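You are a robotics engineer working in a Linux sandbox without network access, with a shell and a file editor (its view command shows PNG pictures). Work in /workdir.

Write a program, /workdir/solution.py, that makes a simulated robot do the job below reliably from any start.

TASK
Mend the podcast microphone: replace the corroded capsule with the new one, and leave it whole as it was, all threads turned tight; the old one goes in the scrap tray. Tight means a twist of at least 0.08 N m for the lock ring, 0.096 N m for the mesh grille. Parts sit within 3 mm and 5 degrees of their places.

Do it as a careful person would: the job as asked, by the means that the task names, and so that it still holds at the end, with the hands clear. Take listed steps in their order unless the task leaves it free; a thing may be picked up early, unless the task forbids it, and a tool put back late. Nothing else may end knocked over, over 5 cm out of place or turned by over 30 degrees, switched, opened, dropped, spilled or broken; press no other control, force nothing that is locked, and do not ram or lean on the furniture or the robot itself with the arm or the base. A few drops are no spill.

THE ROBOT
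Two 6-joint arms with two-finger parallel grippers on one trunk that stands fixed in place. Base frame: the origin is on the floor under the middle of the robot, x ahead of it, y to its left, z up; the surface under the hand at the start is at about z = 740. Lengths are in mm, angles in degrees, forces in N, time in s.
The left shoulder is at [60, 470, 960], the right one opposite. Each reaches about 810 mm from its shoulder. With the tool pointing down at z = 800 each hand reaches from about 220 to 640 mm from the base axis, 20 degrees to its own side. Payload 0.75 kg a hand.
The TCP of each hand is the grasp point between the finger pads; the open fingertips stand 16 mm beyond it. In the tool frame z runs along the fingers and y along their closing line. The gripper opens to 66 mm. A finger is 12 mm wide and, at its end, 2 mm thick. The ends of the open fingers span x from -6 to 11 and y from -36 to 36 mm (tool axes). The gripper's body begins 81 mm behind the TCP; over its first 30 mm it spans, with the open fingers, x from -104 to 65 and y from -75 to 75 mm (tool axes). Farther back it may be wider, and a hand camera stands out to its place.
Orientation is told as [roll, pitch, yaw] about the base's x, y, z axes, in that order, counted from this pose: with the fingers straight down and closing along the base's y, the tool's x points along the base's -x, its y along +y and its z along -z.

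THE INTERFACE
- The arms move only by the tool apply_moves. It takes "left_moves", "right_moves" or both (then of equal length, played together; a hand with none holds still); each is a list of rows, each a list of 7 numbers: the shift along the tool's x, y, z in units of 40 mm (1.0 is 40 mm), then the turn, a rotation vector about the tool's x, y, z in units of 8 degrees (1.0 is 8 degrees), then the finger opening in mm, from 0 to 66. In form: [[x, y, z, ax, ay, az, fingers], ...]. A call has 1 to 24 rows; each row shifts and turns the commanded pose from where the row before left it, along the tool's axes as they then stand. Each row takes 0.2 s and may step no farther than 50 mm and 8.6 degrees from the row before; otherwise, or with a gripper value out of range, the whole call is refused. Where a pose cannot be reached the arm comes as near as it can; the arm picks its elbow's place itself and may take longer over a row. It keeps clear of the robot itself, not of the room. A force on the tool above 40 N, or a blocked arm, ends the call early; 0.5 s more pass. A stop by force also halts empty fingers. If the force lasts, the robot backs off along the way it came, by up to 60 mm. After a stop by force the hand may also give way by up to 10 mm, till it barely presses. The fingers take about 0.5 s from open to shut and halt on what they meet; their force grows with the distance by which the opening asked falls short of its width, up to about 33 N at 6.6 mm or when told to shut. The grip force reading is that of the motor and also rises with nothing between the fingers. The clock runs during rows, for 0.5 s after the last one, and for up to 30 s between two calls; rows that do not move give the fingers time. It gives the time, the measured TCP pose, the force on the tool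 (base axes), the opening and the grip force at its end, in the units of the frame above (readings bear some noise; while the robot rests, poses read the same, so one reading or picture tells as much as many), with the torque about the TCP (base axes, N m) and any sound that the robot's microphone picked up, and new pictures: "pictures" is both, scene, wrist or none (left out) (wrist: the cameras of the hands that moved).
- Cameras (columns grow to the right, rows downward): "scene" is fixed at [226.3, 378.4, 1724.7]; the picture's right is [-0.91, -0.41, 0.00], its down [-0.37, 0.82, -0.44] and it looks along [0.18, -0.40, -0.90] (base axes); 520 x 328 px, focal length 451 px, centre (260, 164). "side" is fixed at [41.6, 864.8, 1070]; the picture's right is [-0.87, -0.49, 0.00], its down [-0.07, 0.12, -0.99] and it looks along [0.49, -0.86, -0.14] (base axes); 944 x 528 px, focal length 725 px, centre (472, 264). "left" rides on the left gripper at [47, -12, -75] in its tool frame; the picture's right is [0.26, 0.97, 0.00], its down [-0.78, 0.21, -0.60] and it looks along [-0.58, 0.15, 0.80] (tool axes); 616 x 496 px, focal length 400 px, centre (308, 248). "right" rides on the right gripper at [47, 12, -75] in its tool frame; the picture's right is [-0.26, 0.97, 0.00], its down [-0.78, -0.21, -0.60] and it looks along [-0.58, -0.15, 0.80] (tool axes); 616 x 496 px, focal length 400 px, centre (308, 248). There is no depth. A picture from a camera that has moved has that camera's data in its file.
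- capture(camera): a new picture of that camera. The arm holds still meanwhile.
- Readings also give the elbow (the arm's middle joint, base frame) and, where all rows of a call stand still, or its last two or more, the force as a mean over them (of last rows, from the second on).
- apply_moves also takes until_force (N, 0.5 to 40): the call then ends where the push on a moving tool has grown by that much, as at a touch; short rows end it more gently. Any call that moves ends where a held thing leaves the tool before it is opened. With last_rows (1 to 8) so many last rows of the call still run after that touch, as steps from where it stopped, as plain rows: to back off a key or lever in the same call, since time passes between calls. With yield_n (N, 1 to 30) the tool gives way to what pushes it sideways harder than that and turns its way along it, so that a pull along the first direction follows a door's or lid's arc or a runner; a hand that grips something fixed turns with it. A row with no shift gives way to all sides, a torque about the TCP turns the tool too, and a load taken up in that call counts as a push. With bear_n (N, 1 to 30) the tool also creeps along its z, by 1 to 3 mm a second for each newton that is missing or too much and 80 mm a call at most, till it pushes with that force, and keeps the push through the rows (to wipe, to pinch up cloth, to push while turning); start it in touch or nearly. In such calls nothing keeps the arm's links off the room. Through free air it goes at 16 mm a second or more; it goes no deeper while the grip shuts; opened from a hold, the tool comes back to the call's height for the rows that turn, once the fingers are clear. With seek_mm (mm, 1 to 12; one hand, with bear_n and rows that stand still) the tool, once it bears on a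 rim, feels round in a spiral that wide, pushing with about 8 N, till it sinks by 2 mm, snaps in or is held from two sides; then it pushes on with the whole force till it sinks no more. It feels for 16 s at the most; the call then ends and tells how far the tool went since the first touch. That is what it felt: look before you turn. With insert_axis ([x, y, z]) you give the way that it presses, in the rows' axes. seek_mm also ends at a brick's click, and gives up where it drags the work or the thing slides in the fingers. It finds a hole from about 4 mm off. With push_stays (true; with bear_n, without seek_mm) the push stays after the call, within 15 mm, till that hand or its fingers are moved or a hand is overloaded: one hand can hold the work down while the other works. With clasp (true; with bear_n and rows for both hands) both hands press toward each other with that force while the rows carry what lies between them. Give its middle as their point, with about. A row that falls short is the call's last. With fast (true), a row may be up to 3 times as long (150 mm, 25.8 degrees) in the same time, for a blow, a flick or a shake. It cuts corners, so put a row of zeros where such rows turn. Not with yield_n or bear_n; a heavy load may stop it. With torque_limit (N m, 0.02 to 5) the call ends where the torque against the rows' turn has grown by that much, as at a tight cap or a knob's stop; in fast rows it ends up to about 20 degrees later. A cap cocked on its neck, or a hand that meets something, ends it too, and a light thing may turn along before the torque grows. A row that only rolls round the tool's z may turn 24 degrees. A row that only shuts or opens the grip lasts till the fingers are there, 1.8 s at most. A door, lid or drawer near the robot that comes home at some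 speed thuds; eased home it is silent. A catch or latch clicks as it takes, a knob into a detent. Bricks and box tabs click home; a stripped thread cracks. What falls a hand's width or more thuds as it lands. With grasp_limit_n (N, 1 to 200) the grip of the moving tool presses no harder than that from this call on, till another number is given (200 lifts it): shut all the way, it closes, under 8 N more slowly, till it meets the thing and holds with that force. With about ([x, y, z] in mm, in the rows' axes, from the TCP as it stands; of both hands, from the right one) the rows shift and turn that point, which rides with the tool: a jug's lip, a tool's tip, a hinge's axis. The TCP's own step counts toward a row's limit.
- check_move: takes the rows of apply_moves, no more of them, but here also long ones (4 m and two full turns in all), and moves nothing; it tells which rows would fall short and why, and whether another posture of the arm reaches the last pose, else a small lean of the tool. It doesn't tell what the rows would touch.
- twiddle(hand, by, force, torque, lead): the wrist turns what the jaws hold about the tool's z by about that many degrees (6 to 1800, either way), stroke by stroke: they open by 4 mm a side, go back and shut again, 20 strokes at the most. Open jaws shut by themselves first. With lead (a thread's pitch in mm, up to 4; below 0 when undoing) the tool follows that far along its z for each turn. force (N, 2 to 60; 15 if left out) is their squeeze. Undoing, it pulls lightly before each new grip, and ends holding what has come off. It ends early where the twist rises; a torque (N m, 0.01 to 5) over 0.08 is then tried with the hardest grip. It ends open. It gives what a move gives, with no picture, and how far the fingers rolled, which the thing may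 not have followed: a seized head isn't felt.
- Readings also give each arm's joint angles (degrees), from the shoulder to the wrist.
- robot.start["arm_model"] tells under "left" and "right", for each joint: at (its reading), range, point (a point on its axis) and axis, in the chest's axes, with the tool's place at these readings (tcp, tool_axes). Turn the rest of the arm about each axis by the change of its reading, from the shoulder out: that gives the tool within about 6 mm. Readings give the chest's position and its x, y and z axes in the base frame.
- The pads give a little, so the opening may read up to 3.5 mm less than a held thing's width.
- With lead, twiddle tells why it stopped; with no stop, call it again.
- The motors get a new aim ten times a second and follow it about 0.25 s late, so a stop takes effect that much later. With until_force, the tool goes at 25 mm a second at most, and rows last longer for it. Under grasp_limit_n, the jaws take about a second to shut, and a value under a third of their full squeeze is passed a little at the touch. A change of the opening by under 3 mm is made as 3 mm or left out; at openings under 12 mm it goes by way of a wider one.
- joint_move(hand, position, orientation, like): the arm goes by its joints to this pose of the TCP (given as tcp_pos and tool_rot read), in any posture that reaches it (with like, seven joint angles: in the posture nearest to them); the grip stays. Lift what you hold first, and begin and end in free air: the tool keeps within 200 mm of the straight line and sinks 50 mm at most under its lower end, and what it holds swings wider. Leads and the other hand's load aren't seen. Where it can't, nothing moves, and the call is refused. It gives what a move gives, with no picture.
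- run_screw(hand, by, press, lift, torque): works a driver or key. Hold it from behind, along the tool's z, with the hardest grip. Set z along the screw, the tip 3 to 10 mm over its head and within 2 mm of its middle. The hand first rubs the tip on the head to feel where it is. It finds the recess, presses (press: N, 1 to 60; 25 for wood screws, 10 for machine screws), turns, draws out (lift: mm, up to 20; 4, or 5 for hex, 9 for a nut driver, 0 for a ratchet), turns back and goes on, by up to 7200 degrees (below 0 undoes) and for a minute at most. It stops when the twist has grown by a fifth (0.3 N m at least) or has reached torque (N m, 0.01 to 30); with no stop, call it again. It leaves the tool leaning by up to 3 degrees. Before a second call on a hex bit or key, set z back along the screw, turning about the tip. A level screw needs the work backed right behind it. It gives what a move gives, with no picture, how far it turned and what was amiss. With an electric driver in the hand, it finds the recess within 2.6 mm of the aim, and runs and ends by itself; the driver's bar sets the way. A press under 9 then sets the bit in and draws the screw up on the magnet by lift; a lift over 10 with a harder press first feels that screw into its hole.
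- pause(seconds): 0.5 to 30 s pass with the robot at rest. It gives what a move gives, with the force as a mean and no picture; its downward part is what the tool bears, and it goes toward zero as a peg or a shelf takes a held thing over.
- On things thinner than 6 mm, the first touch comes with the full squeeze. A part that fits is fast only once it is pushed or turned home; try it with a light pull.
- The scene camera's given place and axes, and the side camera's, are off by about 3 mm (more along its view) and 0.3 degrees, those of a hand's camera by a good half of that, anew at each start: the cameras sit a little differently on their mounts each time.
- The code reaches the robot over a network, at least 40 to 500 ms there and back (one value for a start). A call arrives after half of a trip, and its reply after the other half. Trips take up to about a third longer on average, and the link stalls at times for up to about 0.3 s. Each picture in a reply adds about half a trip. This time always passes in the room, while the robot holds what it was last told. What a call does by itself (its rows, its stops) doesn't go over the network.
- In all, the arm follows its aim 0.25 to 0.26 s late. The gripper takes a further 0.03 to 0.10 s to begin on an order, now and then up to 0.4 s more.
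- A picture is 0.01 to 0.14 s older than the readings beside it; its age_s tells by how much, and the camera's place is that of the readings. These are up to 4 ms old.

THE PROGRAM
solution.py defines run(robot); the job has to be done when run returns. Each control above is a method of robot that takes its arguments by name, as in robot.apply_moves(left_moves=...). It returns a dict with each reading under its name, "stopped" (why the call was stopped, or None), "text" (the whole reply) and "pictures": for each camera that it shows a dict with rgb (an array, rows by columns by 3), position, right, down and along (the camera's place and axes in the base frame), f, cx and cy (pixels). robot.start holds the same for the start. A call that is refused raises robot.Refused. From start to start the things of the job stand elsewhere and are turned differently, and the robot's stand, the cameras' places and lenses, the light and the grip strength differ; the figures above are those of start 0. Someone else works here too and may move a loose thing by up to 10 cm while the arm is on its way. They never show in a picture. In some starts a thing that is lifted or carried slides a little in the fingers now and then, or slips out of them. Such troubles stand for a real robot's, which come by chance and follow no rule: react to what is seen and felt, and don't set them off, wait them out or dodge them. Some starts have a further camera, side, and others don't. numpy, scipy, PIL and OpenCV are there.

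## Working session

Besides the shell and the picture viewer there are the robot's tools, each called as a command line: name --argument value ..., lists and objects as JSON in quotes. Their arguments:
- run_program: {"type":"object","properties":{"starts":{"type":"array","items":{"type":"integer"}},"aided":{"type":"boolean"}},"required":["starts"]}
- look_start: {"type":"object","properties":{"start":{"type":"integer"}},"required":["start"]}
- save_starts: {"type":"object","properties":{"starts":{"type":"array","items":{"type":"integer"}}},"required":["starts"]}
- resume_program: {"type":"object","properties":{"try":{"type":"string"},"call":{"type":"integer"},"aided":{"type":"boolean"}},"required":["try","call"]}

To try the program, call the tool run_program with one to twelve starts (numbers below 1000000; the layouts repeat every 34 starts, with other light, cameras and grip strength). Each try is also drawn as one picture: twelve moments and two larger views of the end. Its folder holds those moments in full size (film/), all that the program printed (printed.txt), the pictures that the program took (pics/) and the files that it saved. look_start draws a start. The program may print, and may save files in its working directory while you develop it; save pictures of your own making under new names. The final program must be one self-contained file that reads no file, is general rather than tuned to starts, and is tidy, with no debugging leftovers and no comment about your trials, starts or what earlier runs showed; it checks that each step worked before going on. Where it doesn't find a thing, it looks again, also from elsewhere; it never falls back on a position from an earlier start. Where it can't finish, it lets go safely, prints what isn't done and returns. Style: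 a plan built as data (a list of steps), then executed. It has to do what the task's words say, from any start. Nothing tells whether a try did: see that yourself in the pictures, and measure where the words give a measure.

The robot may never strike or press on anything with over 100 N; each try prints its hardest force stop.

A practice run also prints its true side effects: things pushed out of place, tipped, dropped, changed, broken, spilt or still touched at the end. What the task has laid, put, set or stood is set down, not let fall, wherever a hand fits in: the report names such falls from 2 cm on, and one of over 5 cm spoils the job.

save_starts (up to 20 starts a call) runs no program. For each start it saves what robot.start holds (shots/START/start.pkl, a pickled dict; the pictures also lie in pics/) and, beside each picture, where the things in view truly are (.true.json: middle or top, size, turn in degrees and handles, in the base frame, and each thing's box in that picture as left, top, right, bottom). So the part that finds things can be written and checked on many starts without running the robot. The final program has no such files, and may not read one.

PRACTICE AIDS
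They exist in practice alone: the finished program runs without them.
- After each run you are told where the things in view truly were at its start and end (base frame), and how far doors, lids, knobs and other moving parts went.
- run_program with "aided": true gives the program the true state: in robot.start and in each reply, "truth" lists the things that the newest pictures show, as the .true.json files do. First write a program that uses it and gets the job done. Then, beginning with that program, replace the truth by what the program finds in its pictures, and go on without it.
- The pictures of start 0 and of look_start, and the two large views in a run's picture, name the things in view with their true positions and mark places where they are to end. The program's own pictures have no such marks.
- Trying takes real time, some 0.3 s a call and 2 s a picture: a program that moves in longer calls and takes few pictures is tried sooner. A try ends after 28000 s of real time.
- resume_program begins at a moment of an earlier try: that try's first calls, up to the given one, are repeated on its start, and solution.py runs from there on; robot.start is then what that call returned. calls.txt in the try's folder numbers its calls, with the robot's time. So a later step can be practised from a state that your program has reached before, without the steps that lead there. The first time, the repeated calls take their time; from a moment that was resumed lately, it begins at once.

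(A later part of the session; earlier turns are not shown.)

```bash
cd /workdir; cat src/10_geometry.py src/20_arm.py src/30_vision.py
```

```text
"""Mend the podcast microphone: take it apart, swap the capsule, put it together again.

Lengths are in mm, angles in degrees, forces in N and torques in N m.
"""
import copy
import itertools

import cv2
import numpy as np
from scipy.spatial.transform import Rotation

UP = np.array([0.0, 0.0, 1.0])
TABLE_Z = 740.0
FINGERS_DOWN = np.diag([-1.0, 1.0, -1.0])


class Trouble(Exception):
    """A mishap after which a step can be taken up again."""


class Failure(Exception):
    """The job cannot be finished."""


def tries(count, failure):
    """Runs a loop that many times, and then gives up."""
    yield from range(count)
    raise Failure(failure)


# ---------------------------------------------------------------- geometry

def norm(v):
    return np.linalg.norm(v, axis=-1)


def unit(v):
    return v / np.maximum(norm(v), 1e-12)[..., None]


def flat(v):
    """The level part of a vector."""
    return np.asarray(v, float) * [1, 1, 0]


def turned(vector):
    """Rotation matrix of a rotation vector."""
    return cv2.Rodrigues(np.radians(np.asarray(vector, float)))[0]


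def turn_of(matrix):
    """Rotation vector of a rotation matrix."""
    return np.degrees(Rotation.from_matrix(matrix).as_rotvec())


def angle(a, b):
    return np.degrees(np.arctan2(norm(np.cross(a, b)), a @ b))


def swing(a, b):
    """The least rotation that takes direction a to direction b."""
    return turned(unit(np.cross(a, b) + [1e-9, 0, 0]) * angle(a, b))


# ---------------------------------------------------------------- arms

BARE_TIP = np.array([[0.0, 0, 0], [0, 0, -1]])
LEARNING = np.array([0.4, 0.25, 0.25, 0.4, 0.4, 0])


class Chain:
    """Kinematics of one arm, from the model that the robot gives at the start."""

    def __init__(self, start, name):
        model = start["arm_model"][name]
        self.used = [i for i, (low, high) in enumerate(model["range"]) if high > low]
        origin, axes = np.array(start["chest position"]), np.array(start["chest axes"])
        self.rest = np.array(model["at"])[self.used]
        self.points = origin + np.array(model["point"])[self.used] @ axes
        self.axes = unit(np.array(model["axis"])[self.used] @ axes)
        self.low, self.high = np.array(model["range"])[self.used].T + [[3], [-3]]
        self.low[[2, 4]] = 22.0, 14.0
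        self.tcp = origin + np.array(model["tcp"]) @ axes
        self.tool = Rotation.from_matrix((np.array(model["tool_axes"]) @ axes).T).as_matrix()
        self.shoulder = self.points[1]

    def forward(self, q, point=(0, 0, 0)):
        """Place of a point of the tool, the tool's axes and the Jacobian (per degree) at joint angles q."""
        rot, shift, axes, points = np.eye(3), np.zeros(3), [], []
        for axis, pivot, by in zip(self.axes, self.points, q - self.rest):
            axes.append(rot @ axis)
            points.append(rot @ pivot + shift)
            step = turned(axis * by)
            shift, rot = shift + rot @ (pivot - step @ pivot), rot @ step
        place, axes = rot @ (self.tcp + self.tool @ point) + shift, np.array(axes)
        return place, rot @ self.tool, np.r_[np.radians(np.cross(axes, place - points)).T, axes.T]

    def solve(self, q, place, wanted, tip=None):
        """Joint angles near q that give the TCP a place and the tool the wanted axes, or None.

        With a tip (a point and a direction in the tool's axes) that point gets the place and that
        direction becomes the wanted one, while the last joint stays as it is.
        """
        q = np.array(q, float)
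        for _ in range(40):
            if tip is None:
                p, axes, jac = self.forward(q)
                miss = np.r_[place - p, turn_of(wanted @ axes.T)]
            else:
                p, axes, jac = self.forward(q, tip[0])
                axis, jac = axes @ tip[1], jac[:, :5]
                jac[3:] -= np.outer(axis, axis @ jac[3:])
                miss = np.r_[place - p, unit(np.cross(axis, wanted)) * angle(axis, wanted)]
            if abs(miss).max() < 0.005:
                return q
            step = np.linalg.solve(jac.T @ jac + 1e-4 * np.eye(jac.shape[1]), jac.T @ miss)
            q[:len(step)] += step * min(1.0, 15 / abs(step).max())
            q[2] = max(q[2], 5.0)
        return None

    def posture(self, place, lean, spin, tip, near=None):
        """Elbow-up joint angles within the joints' ranges for a tip's place and direction, or None."""
        bearing = np.degrees(np.arctan2(*(place - self.shoulder)[1::-1])) * self.axes[0, 2]
        q = self.solve(np.r_[[bearing, 30, 80, 0, 60] if near is None else near[:5], spin], place, lean, tip)
        return q if q is not None and (q >= self.low).all() and (q <= self.high).all() else None


class Arm:
    """One arm with soft, sticky joints, steered joint by joint through rows of tool steps.

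    A joint rests anywhere within a band around its order plus its sag. So it is moved by
    ordering it past its goal by half that band, and then eased to the band's middle,
    where friction holds it.

    Moves steer the tip: the foot and the axis of the part that is held or about to be gripped,
    in the tool's true axes. skew turns the wrist as it is read into the wrist as it truly is.
    """

    def __init__(self, robot, name):
        self.robot, self.name = robot, name
        self.chain = Chain(robot.start, name)
        self.read(robot.start)
        self.goal = self.q.copy()
        self.order = self.q - self.slack(self.q)[0]
        self.lead = np.zeros(6)
        self.bias = np.zeros(6)
        self.opening = 66.0
        self.skew = np.eye(3)
        self.tip = BARE_TIP

    def read(self, reply):
        self.reply = reply
        self.p = np.array(reply[self.name + "_tcp_pos"])
        self.axes = Rotation.from_euler("xyz", reply[self.name + "_tool_rot"], degrees=True).as_matrix() @ FINGERS_DOWN
        self.width = reply[self.name + "_gripper_width"]
        self.twist = -float(np.array(reply[self.name + "_wrist_torque"]) @ self.axes[:, 2])
        coarse = np.array(reply[self.name + "_joint angles"])[self.chain.used]
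        fine = self.chain.solve(coarse, self.p, self.axes)
        self.q = coarse if fine is None else fine

    def error(self, spin):
        """The tool's true axes within its axes as read."""
        roll = turned(self.chain.tool.T @ self.chain.axes[5] * spin)
        return roll.T @ self.skew @ roll

    def tip_pose(self, q):
        point, axis = self.tip @ self.error(q[5]).T
        place, axes, jac = self.chain.forward(q, point)
        return place, axes @ axis, jac

    def posture(self, place, spin, lean=UP, near=None, tip=None):
        return self.chain.posture(place, lean, spin, (self.tip if tip is None else tip) @ self.error(spin).T, near)

    @property
    def at(self):
        return self.tip_pose(self.q)[0]

    def slack(self, q):
        """Each joint's sag and half the width of its friction band."""
        p, axes, _ = self.chain.forward(q)
        reach = norm(flat(p - 170 * axes[:, 2] - self.chain.shoulder))
        return (np.array([0, 0.003 * reach - 0.3, 0.55, 0, 0, 0]),
                np.array([0.2, 0.3 + 0.001 * reach, 0.58, 0.2, 0.22, 0.33]))

    def order_for(self, q, lead):
        sag, band = self.slack(q)
        return q - sag - self.bias + band * lead

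    def send(self, orders, **options):
        """Plays joint orders as rows. Tells whether they ran to their end."""
        rows = []
        for order in orders:
            only_rolls = abs(order - self.order)[:5].max() < 1e-6
            for count in itertools.count(2):
                poses = [self.chain.forward(q) for q in np.linspace(self.order, order, count)]
                steps = np.array([np.r_[axes.T @ (p_next - p) / 40, turn_of(axes.T @ axes_next) / 8]
                                  for (p, axes, _), (p_next, axes_next, _) in zip(poses, poses[1:])])
                steps[:, :5] *= not only_rolls
                if norm(steps[:, :3]).max() < 1.2 and norm(steps[:, 3:]).max() < (2.94 if only_rolls else 1.05):
                    break
            rows += [[*step, float(self.opening)] for step in (steps + 0.0).tolist()]
            self.order = np.array(order)
        for i in range(0, len(rows), 24):
            self.read(self.robot.apply_moves(**{self.name + "_moves": rows[i:i + 24]}, **options))
            if self.reply["stopped"] or "out of reach" in self.reply["text"]:
                show(self, "STOPPED")  # DEV
                self.order = self.q.copy()
                self.jump(self.q)
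                return False
        return True

    def follow(self, path, ease=True, **options):
        """Moves through the given joint angles."""
        orders = []
        for q in path:
            self.lead = np.clip(self.lead + (q - self.goal) / 0.06, -1, 1)
            self.goal = np.array(q)
            orders.append(self.order_for(q, self.lead))
        if ease:
            self.lead = np.zeros(6)
            orders += [orders[-1]] * 3 + [self.order_for(self.goal, self.lead)]
        return self.send(orders, **options)

    def line(self, start, place, spin, pace):
        """Joint angles, pace mm apart, that take the tip straight from the posture start to stand at a place."""
        p, lean, _ = self.tip_pose(start)
        count = int(max(norm(place - p) / pace, angle(lean, UP) / 5, abs(spin - start[5]) / 7)) + 1
        path, q = [start], None
        for t in np.linspace(0, 1, count + 1)[1:]:
            pose = p + (place - p) * t, start[5] + (spin - start[5]) * t, unit(lean + (UP - lean) * t)
            q = self.posture(*pose, path[-1])
            q = self.posture(*pose) if q is None else q
            path += [] if q is None else [q]
        if q is None:
            raise Trouble("the %s hand does not reach %s" % (self.name, np.round(place)))
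        return path[1:]

    def move(self, *places, spin=None, pace=35.0, **options):
        """Takes the tip through the places in straight lines."""
        path = [self.goal]
        for place in places:
            path += self.line(path[-1], np.asarray(place, float), self.goal[5] if spin is None else spin, pace)
        return self.follow(path[1:], **options)

    def settle(self, place, across=0.6, height=1.0):
        """Corrects the tip's pose till it reads right, with the wrist and shoulder alone if they can do it.

        It grows less exacting as it goes, and learns by how much each joint misses its goal.
        """
        for leeway in np.linspace(0.8, 2.4, 14).clip(1):
            p, lean, jac = self.tip_pose(self.q)
            miss = place - p
            _ = locals().get("_n", -1) + 1; _n = _  # DEV
            log("  settle", _, miss, "lean %.2f" % angle(lean, UP), "q-goal", 10 * (self.q - self.goal)[:5], "bias", 10 * self.bias[:5])  # DEV
            if max(norm(miss[:2]) / across, abs(miss[2]) / height, angle(lean, UP) / 0.8) < leeway:
                return
            self.goal = np.r_[self.q[:5], self.goal[5]]
            joints = [3, 4] + [1] * int(abs(miss[2]) > 0.8 * height)
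            q = self.goal.copy()
            q[joints] += np.linalg.lstsq(jac[:len(joints), joints], miss[:len(joints)], rcond=None)[0]
            if norm(miss) > 6 or angle(self.tip_pose(q)[1], UP) > 0.6 * leeway:
                q[:5] = self.line(self.q, place, self.q[5], 50)[-1][:5]
            log("  settle   by", 10 * (q - self.goal)[:5])  # DEV
            self.follow([q])
            self.bias += LEARNING * ((self.q - q).clip(-0.5, 0.5) - 0.15 * self.bias)

    def relax(self):
        """Stays where it is without pushing."""
        self.goal, self.lead = self.q.copy(), np.zeros(6)
        self.send([self.order_for(self.goal, self.lead)])

    def jump(self, q):
        """Goes to a posture by the joints, after which the order is known exactly."""
        self.goal, self.lead = np.array(q), np.zeros(6)
        order = self.order_for(self.goal, self.lead)
        p, axes, _ = self.chain.forward(order)
        rpy = Rotation.from_matrix(axes @ FINGERS_DOWN).as_euler("xyz", degrees=True)
        try:
            self.read(self.robot.joint_move(hand=self.name, position=p.tolist(), orientation=rpy.tolist(),
                                            like=np.insert(order, 2, 0).tolist()))
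        except self.robot.Refused:
            return False
        self.order = self.q.copy() if self.reply["stopped"] else order
        return not self.reply["stopped"]

    def roll(self, spin, rate=22.0, **options):
        """Turns the last joint alone, the others keeping their orders."""
        order = np.r_[self.order[:5], spin]
        self.goal = np.r_[self.goal[:5], spin]
        return self.send(np.linspace(self.order, order, int(abs(spin - self.order[5]) / rate) + 2)[1:], **options)

    def grip(self, opening, force=None):
        self.opening = opening
        return self.send([self.order] * 3, **({} if force is None else {"grasp_limit_n": force}))


# ---------------------------------------------------------------- vision

ROUND = np.array([[np.cos(a), np.sin(a), 0.0] for a in np.linspace(0, 2 * np.pi, 120, endpoint=False)])
# A finger in the tool's axes, y counted from its inner face: its corners, and three edges that show.
FINGER = np.array([[x, y, z] for z, xs, ys in ((15.6, (-1.6, 8), (0, 3)), (-46, (-14.6, 21), (0, 27)))
                   for x in xs for y in ys])
PAD = np.array([3.0, 0.0, 8.0])
FINGER_EDGES = np.array([[[-11.22, 0, -30], [-1.58, 0, 15.55]],
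                         [[-1.58, 0, 15.55], [7.97, 0, 15.49]],
                         [[7.97, 2.88, 15.49], [14.43, 15.01, -15]]])


class View:
    """A picture with its camera's place, and a mask of what is not hidden by the hand."""

    def __init__(self, picture):
        self.centre = np.array(picture["position"], float)
        self.axes = np.array([picture["right"], picture["down"], picture["along"]], float)
        self.f, self.middle = picture["f"], np.array([picture["cx"], picture["cy"]]) - 0.5
        self.rgb = np.asarray(picture["rgb"], np.uint8)
        self.tone = cv2.GaussianBlur(np.sqrt(self.rgb.astype(np.float32) + 8) * 16, (0, 0), 0.7)
        self.free = np.zeros(self.rgb.shape[:2], np.uint8)
        self.free[2:-2, 2:-2] = 1

    def project(self, points):
        local = (points - self.centre) @ self.axes.T
        return local[..., :2] / np.maximum(local[..., 2:], 5) * self.f + self.middle

    def unsquashed(self, centre, direction, share):
        """The view in which a thing that is squashed to a share of its width counts as round."""
        view, squash = copy.copy(self), np.eye(3) + (share - 1) * np.outer(direction, direction)
        view.centre, view.axes = centre + np.linalg.solve(squash, self.centre - centre), self.axes @ squash
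        return view

    def pick(self, image, pixels):
        index = np.round(pixels).astype(int)
        return image[index[..., 1].clip(0, image.shape[0] - 1), index[..., 0].clip(0, image.shape[1] - 1)]

    def sees(self, pixels):
        return self.pick(self.free, pixels) > 0

    def cover(self, points, margin=0):
        """Mask of the pixels that the convex hull of the points covers."""
        mask = np.zeros_like(self.free)
        hull = cv2.convexHull(self.project(points).round().astype(np.int32))
        cv2.fillConvexPoly(mask, hull, 1)
        if margin:
            cv2.polylines(mask, [hull], True, int(margin > 0), 2 * abs(margin))
        return mask > 0

    def inside(self, profile, match):
        return self.cover(lathe(profile, match.origin, match.axis))

    def hide(self, points, margin):
        self.free[self.cover(points, margin)] = 0

    def nearest_edges(self, tone, pixels, normals, reach):
        """For each outline pixel, the distance to the best edge along its normal and that edge's weight."""
        steps = np.arange(-reach - 1, reach + 1.25, 0.5)
        grid = pixels[:, None] + steps[None, :, None] * normals[:, None]
        tangents = (normals[:, ::-1] * [1, -1])[:, None]
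        strip = sum(cv2.remap(tone, (grid + k * tangents).astype(np.float32), None, cv2.INTER_LINEAR,
                              borderMode=cv2.BORDER_REPLICATE) for k in (-1.2, 0, 1.2)) / 3
        slope = norm(strip[:, 2:] - strip[:, :-2]) * self.sees(grid[:, 1:-1])
        before, here, after, steps = slope[:, :-2], slope[:, 1:-1], slope[:, 2:], steps[2:-2]
        peaks = here * ((here >= before) & (here > after)) * np.exp(-0.5 * (steps / reach) ** 2)
        best = np.arange(len(pixels)), peaks.argmax(1)
        before, here, after = before[best], here[best] * (peaks[best] > 0), after[best]
        between = ((after - before) / np.maximum(2 * here - before - after, 1e-3)).clip(-1, 1)
        return steps[best[1]] + 0.25 * between, (here / 8).clip(0, 1) ** 2


def disc(radius):
    return cv2.getStructuringElement(cv2.MORPH_ELLIPSE, (2 * int(round(radius)) + 1,) * 2)


def lathe(profile, origin=0.0, axis=UP):
    """Points on the circles (radius, height) around an axis."""
    return origin + np.concatenate([ROUND * r + UP * z for r, z in profile]) @ swing(UP, axis).T


def along_curve(points, pixels, gap, keep=None):
    """Points gap pixels apart on a closed curve, with their outward normals in the picture."""
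    steps = np.roll(pixels, -1, 0) - pixels
    lengths = norm(steps) + 1e-9
    ends = np.r_[0, np.cumsum(lengths)]
    at = np.linspace(0, ends[-1], int(min(ends[-1] / gap, 400)) + 1, endpoint=False)
    i = np.searchsorted(ends, at, "right") - 1
    share = ((at - ends[i]) / lengths[i])[:, None]
    found = points[i] * (1 - share) + np.roll(points, -1, 0)[i] * share
    normals = steps[i][:, ::-1] * [1, -1] / lengths[i, None]
    normals *= np.sign((normals * (pixels[i] - pixels.mean(0))).sum())
    return (found, normals) if keep is None else (found[keep[i]], normals[keep[i]])


def outline(view, shape, origin, axis, gap):
    """The visible edges of a shape: points in its own frame, and their normals in the picture.

    A shape lists convex turned pieces from the bottom up. Each has a profile and creases
    (radius, height, face), which lie on its side (0), its top (1) or its bottom (-1).
    """
    frame = swing(UP, axis)
    eye = frame.T @ (view.centre - origin)
    points, normals, covers = [], [], []
    for profile, creases in sorted(shape, key=lambda piece: max(piece[0][0][1] - eye[2], eye[2] - piece[0][-1][1])):
        ring = lathe(profile)
        pixels = view.project(origin + ring @ frame.T)
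        hull = cv2.convexHull(pixels.astype(np.float32), returnPoints=False)[:, 0]
        rim = pixels[hull]
        sides = unit((np.roll(rim, -1, 0) - rim)[:, ::-1] * [1, -1])
        sides *= np.sign((sides * (rim - rim.mean(0))).sum())
        own = sides, (sides * rim).sum(1)
        curves = [along_curve(ring[hull], rim, gap)]
        for r, z, face in creases:
            circle = ROUND * r + UP * z
            facing = np.full(len(ROUND), face * (eye[2] - z) > 0) if face else ROUND @ eye >= r
            curves.append(along_curve(circle, view.project(origin + circle @ frame.T), gap, facing))
        for is_crease, (curve, across) in enumerate(curves):
            pixels = view.project(origin + curve @ frame.T)
            shown = np.ones(len(curve), bool)
            for other, offsets in covers:
                shown &= (pixels @ other.T - offsets).max(1) > 1.5
            if is_crease:
                shown &= (pixels @ own[0].T - own[1]).max(1) < -2
            points.append(curve[shown])
            normals.append(across[shown])
        covers.append(own)
    return np.concatenate(points), np.concatenate(normals)


def robust_step(slopes, gaps, strength, reach, change, spread):
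    """The step of some unknowns that closes most gaps to the edges, and how uncertain they remain."""
    step = np.zeros(len(spread))
    for width in (1, 0.8, 0.6, 0.4, 0.3, 0.3):
        weights = strength / (1 + ((gaps - slopes @ step) / (reach * width)) ** 2) ** 2 / 4
        normal = slopes.T @ (slopes * weights[:, None]) + np.diag(spread ** -2)
        step = np.linalg.solve(normal, slopes.T @ (weights * gaps) - change / spread ** 2)
    return step, np.sqrt(np.diag(np.linalg.inv(normal)))


class Match:
    """Lays a shape's outline on a picture's edges, shifting it and tilting it about a pivot.

    spread is how far the guess may be off: three shifts and two tilts, in the axes of frame.
    score is the share of the outline that ends on an edge. A meshed thing is full of edges,
    so there only those count fully that have a smooth surface outside them.
    """

    def __init__(self, view, shape, origin, axis, pivot, spread, meshed=False, frame=np.eye(3)):
        self.view, self.shape, self.spread = view, shape, np.array(spread, float)
        self.guess, self.frame = (origin, axis, pivot), frame
        self.tone, self.meshed = view.tone, meshed
        if meshed:
            top = origin + axis * shape[-1][0][-1][1]
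            self.tone = cv2.morphologyEx(view.tone, cv2.MORPH_OPEN, disc(1.3 * view.f / norm(top - view.centre)))
        self.score, self.change, self.doubt = 0.0, np.zeros(5), self.spread
        self.dev = None  # DEV
        for change in [*self.candidates(6 if meshed else 4), np.zeros(5)]:
            score, change, doubt = self.refine(change)
            score *= np.interp(abs(change / self.spread).max(), (4, 6), (1, 0))
            if score > self.score:
                self.score, self.change, self.doubt = score, change, doubt
                self.dev = self.last  # DEV
        self.origin, self.axis = self.pose(self.change)

    @property
    def share_seen(self):
        return self.view.sees(self.edges(self.change, 5.0)[0]).mean()

    def pose(self, change):
        origin, axis, pivot = self.guess
        tilt = turned(self.frame[:, :2] @ change[3:])
        return pivot + tilt @ (origin - pivot) + self.frame @ change[:3], tilt @ axis

    def edges(self, change, gap):
        """The outline's pixels and normals, and how the pixels move with the five unknowns."""
        origin, axis = self.pose(change)
        points, normals = outline(self.view, self.shape, origin, axis, gap)
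        points = origin + points @ swing(UP, axis).T
        arms = points - self.guess[2] - self.frame @ change[:3]
        pixels = self.view.project(points)
        moves = [*self.frame.T, *(np.radians(np.cross(about, arms)) for about in self.frame.T[:2])]
        return pixels, normals, np.stack([(self.view.project(points + m / 100) - pixels) * 100 for m in moves], -1)

    def candidates(self, count):
        """A few distinct poses that fit roughly, found by a random search on blurred edge maps."""
        view = self.view
        pixels, normals, motion = self.edges(np.zeros(5), 5.0)
        gx, gy = cv2.Sobel(self.tone, -1, 1, 0) / 8, cv2.Sobel(self.tone, -1, 0, 1) / 8
        xx, xy, yy = (gx * gx).sum(2), (gx * gy).sum(2), (gy * gy).sum(2)
        maps = []
        for c, s in ROUND[:60:6, :2].astype(np.float32):
            across = np.maximum(c * c * xx + 2 * c * s * xy + s * s * yy, 0)
            edge = ((np.sqrt(across) - 1.5 * np.sqrt(abs(xx + yy - across)) - 2) / 10).clip(0, 1) * view.free
            maps.append(np.where(view.free, cv2.GaussianBlur(cv2.dilate(edge, np.ones((3, 3))), (0, 0), 2), 0.2))
        maps = np.array(maps)
        way = np.round(np.arctan2(normals[:, 1], normals[:, 0]) / np.pi * len(maps)).astype(int) % len(maps)
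        busy = cv2.GaussianBlur(((np.sqrt(xx + yy) - 3) / 8).clip(0, 1), (0, 0), 1.5)

        def best_first(changes):
            index = (pixels + (changes @ motion.reshape(-1, 5).T).reshape(len(changes), -1, 2)).round().astype(int)
            hits = maps[way, index[..., 1].clip(0, maps.shape[1] - 1), index[..., 0].clip(0, maps.shape[2] - 1)]
            if self.meshed:
                hits = hits * (1 - 0.7 * view.pick(busy, index + 7 * normals))
            return changes[np.argsort(0.003 * ((changes / self.spread) ** 2).sum(1) - hits.mean(1))]

        random = np.random.default_rng(0)
        changes = np.r_[np.zeros((1, 5)), random.normal(size=(4000, 5)) * self.spread * 1.2]
        for scale in (0.3, 0.12):
            changes = best_first(changes)[:40]
            changes = np.r_[changes, np.repeat(changes, 30, 0) + random.normal(size=(1200, 5)) * self.spread * scale]
        changes, slopes = best_first(changes), (motion * normals[:, :, None]).sum(1)
        while count and len(changes):
            yield changes[0]
            changes, count = changes[abs((changes - changes[0]) @ slopes.T).mean(1) > 3], count - 1

    def refine(self, change):
        change, scores = np.array(change), []
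        for reach in (8, 5, 3, 2, 2):
            pixels, normals, motion = self.edges(change, 3.0)
            shown = self.view.sees(pixels)
            if shown.sum() < 12:
                return 0.0, change, self.spread
            pixels, normals, slopes = pixels[shown], normals[shown], (motion * normals[:, :, None]).sum(1)[shown]
            gaps, strength = self.view.nearest_edges(self.tone if reach > 2 else self.view.tone, pixels, normals, reach)
            step, doubt = robust_step(slopes, gaps, strength, reach, change, self.spread)
            change += step
            good = strength * (abs(gaps - slopes @ step) < reach / 2)
            if self.meshed:
                good = good * (1 - 0.6 * self.view.nearest_edges(self.view.tone, pixels + 6 * normals, normals, 2)[1])
            scores.append(good.mean())
        self.last = dict(U=pixels, N=normals, e=gaps - slopes @ step, good=good, w=strength)  # DEV
        return (scores[2] + scores[4]) / 2, change, doubt
```

```bash
cd /workdir; cat src/33_marks.py src/35_shapes.py src/40_hand.py
```

```text
CELL = 2.0
GRID = np.stack(np.meshgrid(np.arange(120, 760, CELL), np.arange(-340, 480, CELL), [TABLE_Z], indexing="ij"), -1)[:, :, 0]


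def hues(view):
    """Log brightness, yellow against blue, and red against green."""
    r, g, b = np.log(cv2.GaussianBlur(view.rgb.astype(np.float32), (0, 0), 0.8) + 10).transpose(2, 0, 1)
    return (r + g + b) / 3, (r + g) / 2 - b, r - g


def ramp(values, none, full):
    return ((values - none) / (full - none)).clip(0, 1)


def blue_marks(view):
    return ramp(hues(view)[1], -0.4, -1.1)


def red_marks(view):
    _, yellow, red = hues(view)
    return ramp(red - 0.5 * yellow, 0.25, 0.6)


def yellow_marks(view):
    """Yellower than the wood."""
    light, yellow, red = hues(view)
    wood = min(np.percentile(yellow[light >= np.median(light)], 75), 0.45)
    return ramp(yellow - wood, 0.15, 0.33) * ramp(red, 0.6, 0.45)


def dark_marks(view):
    light, yellow, _ = hues(view)
    return ramp(light - np.percentile(light[view.free > 0], 70), -0.3, -0.7) * ramp(abs(yellow), 0.5, 0.3)


def speckle_marks(view):
    """Fine contrast in all directions, as on mesh and small metal parts."""
    return ramp(np.sqrt(cv2.cornerMinEigenVal(view.tone.mean(2), 5).clip(0)), 1.0, 5.0)


def cell(plan, place):
    return plan[tuple(((place - GRID[0, 0])[..., :2] / CELL).round().astype(int).clip(0, np.array(plan.shape) - 1).T)]


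def depth(plan):
    """How far each cell lies inside an area."""
    return cv2.distanceTransform(plan.astype(np.uint8), cv2.DIST_L2, 5) * CELL


def blurred(plan, mm):
    return cv2.GaussianBlur(plan.astype(np.float32), (0, 0), mm / CELL)


def spots(view, marks):
    """Places on the table where a thing's marks stand out from their surroundings, with their strengths."""
    marks, height, size = marks
    pixels = view.project(GRID + UP * height)
    shown = view.sees(pixels)
    plan = view.pick(marks(view), pixels) * shown
    response = blurred(plan, size) - 1.5 * blurred(plan, 2.5 * size) / (blurred(shown, 2.5 * size) + 0.05)
    peaks = (response == cv2.dilate(response, disc(2 * size / CELL))) & (response > 0.04) & shown
    return [(GRID[peaks][i], response[peaks][i]) for i in np.argsort(-response[peaks])]


def bare_table(view, sample):
    """Which cells of the grid show the bare table top, whose colour most cells of the sample have."""
    pixels = view.project(GRID)
    light, yellow, red = (view.pick(hue, pixels) for hue in hues(view))
    sample = sample & view.sees(pixels)
    if sample.sum() < 500:
        return np.zeros_like(sample)
    sample &= light > np.percentile(light[sample], 75) - 0.5
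    light, yellow, red = (hue - np.median(hue[sample]) for hue in (light, yellow, red))
    glare = view.pick(view.rgb[..., 0], pixels) > 245
    bare = view.sees(pixels) & (light > -0.9) & (abs(yellow - 0.05) < 0.19 + 0.08 * glare) & (abs(red) < 0.12 + 0.08 * glare)
    bare &= view.pick(speckle_marks(view), pixels) < 0.15
    _, patches = cv2.connectedComponents(cv2.morphologyEx(bare.astype(np.uint8), cv2.MORPH_OPEN, disc(8 / CELL)))
    return (patches > 0) & (np.bincount(patches.ravel())[patches] * CELL ** 2 > 5000)


# ---------------------------------------------------------------- the things

BODY = [([(54, 1.2), (54, 9), (52.5, 10.5)], []), ([(20.5, 16.2), (20.5, 95)], [])]
THREAD = [([(17.5, 95), (17.5, 103)], [(17.5, 103, 0)])]
NECK = [([(13, 103), (13, 113)], [(13, 113, 0), (9.25, 113, 1)])]
STEM, FLANGE, HEAD = [(7, 0), (7.9, 1), (7.9, 8.5)], [(12.55, 8.5), (12.55, 11)], [(10, 11), (10, 29.5), (9, 30.6)]
OLD_CAPSULE = [(STEM, []), (FLANGE, []), (HEAD, [])]
NEW_CAPSULE = [(STEM, [(7, 0, 0)]), (FLANGE, [(12.55, 8.5, 0)]), (HEAD, [(10, 29.5, 0), (8.05, 30.6, 1)])]
RING = [([(16.3, 0), (16.3, 13.5)], [(16.3, 13.5, 0), (10.25, 13.5, 0)])]
COLLAR = [(20.4, 0), (20.4, 15.2)]
GRILLE = [([(20.4, 0), (20.4, 51.5), (18.6, 56.2), (15.5, 58)], [(20.4, 15.2, 0), (17.8, 0, -1)])]
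FOAM = [([(25.7, 0), (27.5, 3), (27.5, 46), (26.6, 50.5), (24.1, 54.3), (20.3, 56.9), (15.8, 57.8)], [])]


def raised(shape, by):
    return [([(r, z + by) for r, z in profile], [(r, z + by, face) for r, z, face in creases])
            for profile, creases in shape]


class Part:
    """A round part. Its place is the point of the ground under its middle.

    marks names what shows it in a picture, at which height and over what radius. seat is the height
    of its foot on the microphone, and rise how far it stands above that. waist is how far from its foot
    the pads grip it; width and squeeze belong to that grip. tight is its thread's least twist.
    """
    droop, grip_period, least_score, meshed, soft = 0.0, 180, 0.5, False, False

    def __init__(self, name, shape, marks, seat, waist, width, squeeze, tight=None):
        self.name, self.shape, self.marks = name, shape, marks
        self.seat, self.waist, self.width, self.squeeze, self.tight = seat, waist, width, squeeze, tight
        self.place, self.axis, self.rise = None, UP, 0.0
        self.fallen, self.dropped, self.misses, self.catches, self.balks = False, False, [], 0, 0

    @property
    def height(self):
        return self.shape[-1][0][-1][1]

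    @property
    def profile(self):
        return [(0, 0)] + [point for profile, _ in self.shape for point in profile]

    @property
    def upright(self):
        return self.axis[2] > 0.5

    @property
    def capsized(self):
        """Whether it has to be righted."""
        return not self.upright and self.shape is not OLD_CAPSULE

    @property
    def pad_height(self):
        return max((self.foot(self.axis) + self.axis * self.waist)[2], 10)

    @property
    def headroom(self):
        """How far above their grip the open fingers clear it."""
        return lathe(self.profile, self.foot(self.axis), self.axis)[:, 2].max() - self.pad_height + 20

    def attitudes(self):
        """The axes with which it may be found."""
        if self.fallen:
            return [self.resting(axis) for axis in (UP, -UP, *ROUND[::10])]
        return [self.axis] if self.upright and not self.dropped else [self.axis, self.resting(-self.axis)]

    def resting(self, axis):
        """The nearest axis with which it can rest on level ground."""
        return UP * np.sign(axis[2]) if abs(axis[2]) > 0.7 else unit(unit(flat(axis)) - UP * self.droop)

    def foot(self, axis):
        """From its place to its foot, when it rests with that axis."""
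        return -flat(axis) * self.height / 2 - UP * lathe(self.profile, axis=axis)[:, 2].min()

    def target(self):
        """The point of the ground under its waist."""
        return self.place + flat(self.axis) * (self.waist - self.height / 2)

    def seen_as(self, match):
        leans = self.dropped and angle(match.axis, self.resting(match.axis)) > 9
        self.axis = match.axis if leans else self.resting(match.axis)
        self.place = match.origin + (match.axis - self.axis) * self.height - self.foot(self.axis)

    def likeness(self, view, match):
        """By how much a match is better than it has to be, going by its outline, its ends and its colour."""
        return match.score - self.least_score + self.end_credit(view, match) + self.colour_credit(view, match)

    def end_credit(self, view, match):
        """What speaks for a match having the part the right way round, besides its outline."""
        return 0.0

    def colour_credit(self, view, match):
        return np.interp(self.marks[0](view)[view.inside(self.profile, match)].mean(), (0.05, 0.25), (-0.5, 0.05))

    def fills(self, opening, closing_line):
        width = self.height - 1 if abs(closing_line @ self.axis) > 0.7 else self.width
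        return opening > width - 6 if self.soft else abs(opening - width) < 2.5

    def opening(self, closing_line):
        """An opening with which the fingers pass it."""
        points = lathe(self.profile, -self.axis * self.waist, self.axis)
        return min(66.0, 2 * abs(points @ closing_line).max() + 15)

    def askew(self, tool, tilt):
        """By how much a tool is turned wrong to grip it where it lies. Only to be righted does it need one way round."""
        if abs(self.axis[2]) > 0.5:
            return 0.0
        off = angle(flat(self.axis), flat(tool @ turned([0, tilt + 90, 0]) @ -UP))
        period = 360 if tilt < 0 else self.grip_period
        return abs((off + period / 2) % period - period / 2) + 12 * (45 < off < 135)

    def tip(self, tilt=0.0, inset=PAD[0]):
        """Its target and the vertical, in the axes of a tool that grips it with that tilt."""
        up = turned([0, tilt, 0]) @ -UP
        return np.array([[inset, 0, PAD[2]] - up * self.pad_height, up])

    def distance(self, points):
        """How far the points stay from it."""
        points = points - self.place - self.foot(self.axis)
        along, across = points @ self.axis, norm(np.cross(points, self.axis))
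        return np.min([np.maximum(across - max(profile)[0], np.maximum(along - profile[-1][1], -along - 5))
                       for profile, _ in self.shape], 0)


class Foam(Part):
    """It squashes in the fingers. Its hollow shows dark."""
    soft = True

    def end_credit(self, view, match):
        light = hues(view)[0]
        for height, sign in ((0, -1), (self.height, 1)):
            end = view.inside([(15, height)], match) & (view.free > 0)
            if sign * unit(view.centre - match.origin - match.axis * height) @ match.axis > 0.3 and end.any():
                shade = np.percentile(light[view.inside(self.profile, match)], 85) - light[end].mean()
                return sign * np.interp(shade, (0.2, 0.6), (0.1, -0.1))
        return 0.0


class Grille(Part):
    """Its collar and its hollow are plain, the rest is mesh."""
    least_score, meshed = 0.4, True

    def end_credit(self, view, match):
        whole = view.inside(self.profile, match) & (view.free > 0)
        if (view.centre - match.origin) @ match.axis > COLLAR[-1][1]:
            mesh = view.inside(COLLAR[-1:] + self.profile[2:], match)
        else:
            mesh = ~view.inside(COLLAR, match)
        speckle = cv2.morphologyEx(speckle_marks(view), cv2.MORPH_CLOSE, disc(2.5 * view.f / norm(view.centre - match.origin)))
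        return 0.3 * ((2 * mesh - 1) * (ramp(speckle, 0, 0.3) - 0.5))[whole].sum() / max(whole.sum(), 1) - 0.05


class Capsule(Part):
    """Lying, it slopes from its flange down to its top, and can also be gripped end to end."""
    droop, grip_period = 0.14, 90

    def __init__(self, name, shape):
        super().__init__(name, shape, (speckle_marks, 25, 6.5), seat=104, waist=23, width=19, squeeze=15)

    def colour_credit(self, view, match):
        """The corroded capsule is dark, with brown and green blotches; the new one is grey with a golden top."""
        light, yellow, red = hues(view)
        rust, facing = red - yellow / 2, unit(view.centre - match.origin) @ match.axis
        body, top = view.inside(HEAD, match), view.inside([(6.5, self.height)], match)
        side = view.inside(self.profile, match) & ~(view.inside([(11, self.height)], match) & (facing > 0))
        if not (side.any() and (body & ~top).any()) or abs(rust[body].mean()) > 0.22:
            return -1.0
        gold = ramp(yellow[top].mean() - yellow[body & ~top].mean(), 0, 0.25) if top.any() and facing > 0.35 else 0.5
        blotched = ramp(rust[side].std(), 0.03, 0.06)
        dark = ramp(np.median(light[body]) - np.percentile(light[view.free > 0], 70), -0.35, -0.55)
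        if self.shape is OLD_CAPSULE:
            return 0.3 * blotched + 0.2 * dark - 0.55 - 0.1 * (gold > 0.9)
        return 0.2 * gold - 0.15 - 0.5 * blotched * max(dark, 1 - gold)


class Microphone(Part):
    """The body with whatever parts are on it. Its home is where somebody else last stood it."""

    def __init__(self, parts):
        super().__init__("microphone", BODY, None, seat=0, waist=84, width=40, squeeze=30)
        self.parts, self.home = parts, None
        self.rebuild()

    def seen_as(self, match):
        before = self.place
        super().seen_as(match)
        if before is None or norm(flat(self.place - before)) > 20:
            self.home = self.place

    def add(self, part, rise):
        self.parts += [] if part in self.parts else [part]
        part.place, part.axis, part.rise, part.fallen = None, UP, rise, False
        self.rebuild()

    def remove(self, part):
        self.parts.remove(part)
        self.rebuild()

    def colour_credit(self, view, match):
        return 0.0

    def rebuild(self):
        shapes = [raised(part.shape[-2:], part.seat + part.rise) for part in self.parts]
        if len(shapes) > 2:
            self.shape = BODY + sum(shapes[2:], [])
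        elif len(shapes) == 2:
            (_, (head, creases)), ring = shapes
            self.shape = BODY + THREAD + ring + [([(head[0][0], ring[0][0][1][1])] + head[1:], creases)]
        else:
            self.shape = BODY + THREAD + NECK + sum(shapes, [])
        self.meshed, self.least_score = (True, Grille.least_score) if len(shapes) == 3 else (False, Part.least_score)
        self.marks = (blue_marks, 136, 18) if len(shapes) == 4 else (dark_marks, 10, 35)


class Tray:
    """The yellow scrap tray."""
    name, size, height, floor = "scrap tray", np.array([112.0, 82.0]), 26.0, 4.0

    def __init__(self):
        self.place, self.axes = None, np.eye(3)

    def outside(self, points):
        """How far the points lie outside its walls, seen from above."""
        return (abs((points - self.place) @ self.axes)[..., :2] - self.size / 2).max(-1)

    def distance(self, points):
        return np.maximum(abs(self.outside(points) + 1) - 1, points[..., 2] - TABLE_Z - self.height)

    def spot(self, view):
        """Lays its rectangle on the yellow in a picture. What is hidden or black counts neither for nor against it."""
        pixels = view.project(GRID + UP * 0.6 * self.height)
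        yellow = view.pick(yellow_marks(view), pixels)
        votes = ((2 * yellow - 1) * view.sees(pixels) * (1 - view.pick(dark_marks(view), pixels))).astype(np.float32)
        patch, fits = GRID[:71, :71] - GRID[35, 35], []
        for axes in [turned(UP * yaw) for yaw in range(0, 180, 6)]:
            inside = (abs(patch @ axes)[..., :2] < self.size / 2).all(-1)
            share = blurred(cv2.filter2D(votes, -1, inside / inside.sum()), 4)
            fits.append((share.max(), GRID.reshape(-1, 3)[share.argmax()], axes))
        share, place, axes = max(fits, key=lambda fit: fit[0])
        log("  tray", place, turn_of(axes), float(share))  # DEV
        if share > 0.5:
            self.place, self.axes = place, axes
        return share > 0.5


# ---------------------------------------------------------------- hands

class Hand(Arm):
    """An arm with its camera and the part that it holds. grain is that part's axis, in the tool's axes."""

    def __init__(self, robot, name):
        super().__init__(robot, name)
        view = View(robot.capture(camera=name)["pictures"][name])
        self.lens = view.axes @ self.axes
        self.told_mount = self.mount = self.axes.T @ (view.centre - self.p)
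        self.mounts = []
        self.lean_doubt = 3.0
        self.wide = self.opening
        self.held, self.grain, self.lost, self.parked = None, None, None, False

    @property
    def tool(self):
        return self.axes @ self.error(self.q[5])

    @property
    def tilt(self):
        return np.degrees(np.arctan2(-self.tip[1, 0], -self.tip[1, 2]))

    def picture(self):
        view = View(self.robot.capture(camera=self.name)["pictures"][self.name])
        if self.width > 65 and len(self.mounts) < 5:
            self.find_mount(view)
        view.centre, view.axes = self.p + self.tool @ self.mount, self.lens @ self.tool.T
        return view

    def mask(self, view):
        """Hides the fingers and what they hold."""
        for side in (-1, 1):
            view.hide(self.p + (FINGER + [0, self.width / 2, 0]) * [1, side, 1] @ self.tool.T, 5)
        if self.held:
            view.hide(lathe(self.held.profile, *self.tip_pose(self.q)[:2]), 5)
        return view

    def find_mount(self, view):
        """Learns where the camera sits on the hand from the edges of the open fingers."""
        ends = np.concatenate([(FINGER_EDGES + [0, 33, 0]) * [1, side, 1] for side in (-1, 1)])
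        ways = np.repeat(ends[:, 1] - ends[:, 0], 14, 0)
        points = np.repeat(ends[:, 0], 14, 0) + ways * np.tile(np.linspace(0.12, 0.88, 14), len(ends))[:, None]
        view.centre, view.axes = self.told_mount.copy(), self.lens
        for reach in (18, 12, 8, 5, 3, 2):
            pixels = view.project(points)
            normals = unit(view.project(points + ways / 10) - pixels)[:, ::-1] * [1, -1]
            gaps, strength = view.nearest_edges(view.tone, pixels, normals, reach)
            slopes = np.stack([((view.project(points - e / 100) - pixels) * normals).sum(1) * 100 for e in np.eye(3)], 1)
            step, _ = robust_step(slopes, gaps, strength, reach, view.centre - self.told_mount, np.full(3, 2.0))
            view.centre += step
        if (strength * (abs(gaps - slopes @ step) < 1)).mean() > 0.5:
            self.mounts.append(view.centre)
            self.mount = np.median(self.mounts, 0)

    def fit(self, view, thing, guess, spread):
        """The best match of a thing near a guessed place, in any attitude that it may have."""
        def match(axis):
            foot = guess + thing.foot(axis)
            pivot, freedom, frame = foot + axis * thing.height / 2, (spread, spread, 3, 7, 7), np.eye(3)
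            if abs(axis[2]) < 0.5:
                freedom, frame = (3, spread, spread, 12, 3), np.c_[UP, unit(np.cross(UP, axis)), unit(flat(axis))]
            elif not thing.dropped:
                pivot, freedom = self.p, (spread, spread, 3, self.lean_doubt, self.lean_doubt)
            return Match(view, thing.shape, foot, axis, pivot, freedom, thing.meshed, frame)

        return max(map(match, thing.attitudes()), key=lambda match: match.score + thing.end_credit(view, match))

    def sight(self, thing, spread, view=None):
        """Corrects a thing's place from a picture. A tall thing, being upright, also corrects the skew."""
        view = view or self.mask(self.picture())
        match = self.fit(view, thing, thing.place, spread)
        if match.score < thing.least_score + 0.1:
            match = max(match, self.fit(view, thing, thing.place, spread + 7), key=lambda match: match.score)
        seen(self, view, thing, match)  # DEV
        if match.score < thing.least_score * (0.72 if thing.dropped else 1):
            return False
        thing.seen_as(match)
        if thing.height > 100 and match.doubt[3:].max() < 0.28 * self.lean_doubt and not self.held:
            fix = swing(match.axis, UP)
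            thing.place = self.p + fix @ (match.origin - self.p)
            self.correct(fix)
            self.lean_doubt = 0.7
        return True

    def correct(self, fix):
        """Notes that the hand is truly turned by fix, in the base's axes, from what was thought."""
        wrist = self.chain.forward(np.r_[self.q[:5], 0])[1]
        self.skew = wrist.T @ fix @ wrist @ self.skew

    def close_on(self, part, target, squeeze):
        """Shuts the fingers on a part that is between them. Tells whether they hold it."""
        opening = self.opening
        self.grip(part.width if part.soft else 0.0, squeeze)
        show(self, "grip " + part.name)  # DEV
        if not part.fills(self.width, self.tool[:, 1]):
            self.grip(opening)
            return False
        self.wide = min(opening, self.width + 20)
        point, axis = np.array([target - self.p, UP]) @ self.tool * [1, 0, 1]
        self.held, self.tip, self.grain = part, np.array([point, unit(axis)]), part.axis @ self.tool
        return True

    def let_go(self):
        """Takes the load off the fingers and opens them."""
        self.held = None
        self.relax()
        self.grip(self.wide)

    def send(self, orders, **options):
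        ran = super().send(orders, **options)
        if self.held and self.width < self.held.width / 2:
            self.lose()
        if self.held and self.held.soft and not ran:
            self.check_hold(self.picture())
        return ran

    def lose(self):
        self.held, self.lost = None, self.held
        raise Trouble("the %s has slipped from the fingers" % self.lost.name)

    def check_hold(self, view):
        """Measures how the held part sits between the fingers, where it may have slid or swung."""
        part, pad, (foot, axis, _) = self.held, self.p + self.tool @ PAD, self.tip_pose(self.q)
        if part.soft:
            if part.marks[0](view)[view.cover(lathe([(12, 0)], pad, self.tool[:, 2]))].mean() < 0.3:
                self.lose()
            view = view.unsquashed(self.p, self.tool[:, 1], (self.width + 1) / (2 * max(part.profile)[0]))
        if not part.upright:
            return
        best = Match(view, part.shape, foot, axis, pad, (2, 0.5, 3, 0.5, 2), part.meshed, self.tool)
        if best.score < (0.52 if part.meshed else 0.72):
            swings = [turned(self.tool[:, 1] * by) for by in range(-24, 25, 8)]
            slid = max((Match(view, part.shape, pad + turn @ (foot - pad) - UP * drop, turn @ axis, pad,
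                              (3, 0.5, 4, 0.5, 4), part.meshed, self.tool) for turn in swings for drop in (0, 8)),
                       key=lambda match: match.score)
            best = slid if slid.score > best.score + 0.08 else best
        seen(self, view, part, best, True)  # DEV
        if best.score > 0.4:
            if angle(axis, best.axis) > 4 or norm(foot - best.origin) > 4: show(self, "ODD slid %.1f deg %.1f mm" % (angle(axis, best.axis), norm(foot - best.origin)), part.name)  # DEV
            self.tip = np.array([best.origin - self.p, best.axis]) @ self.tool
            if (pad - best.origin) @ best.axis > part.height + 10 - 16 * part.soft:
                self.lose()
```

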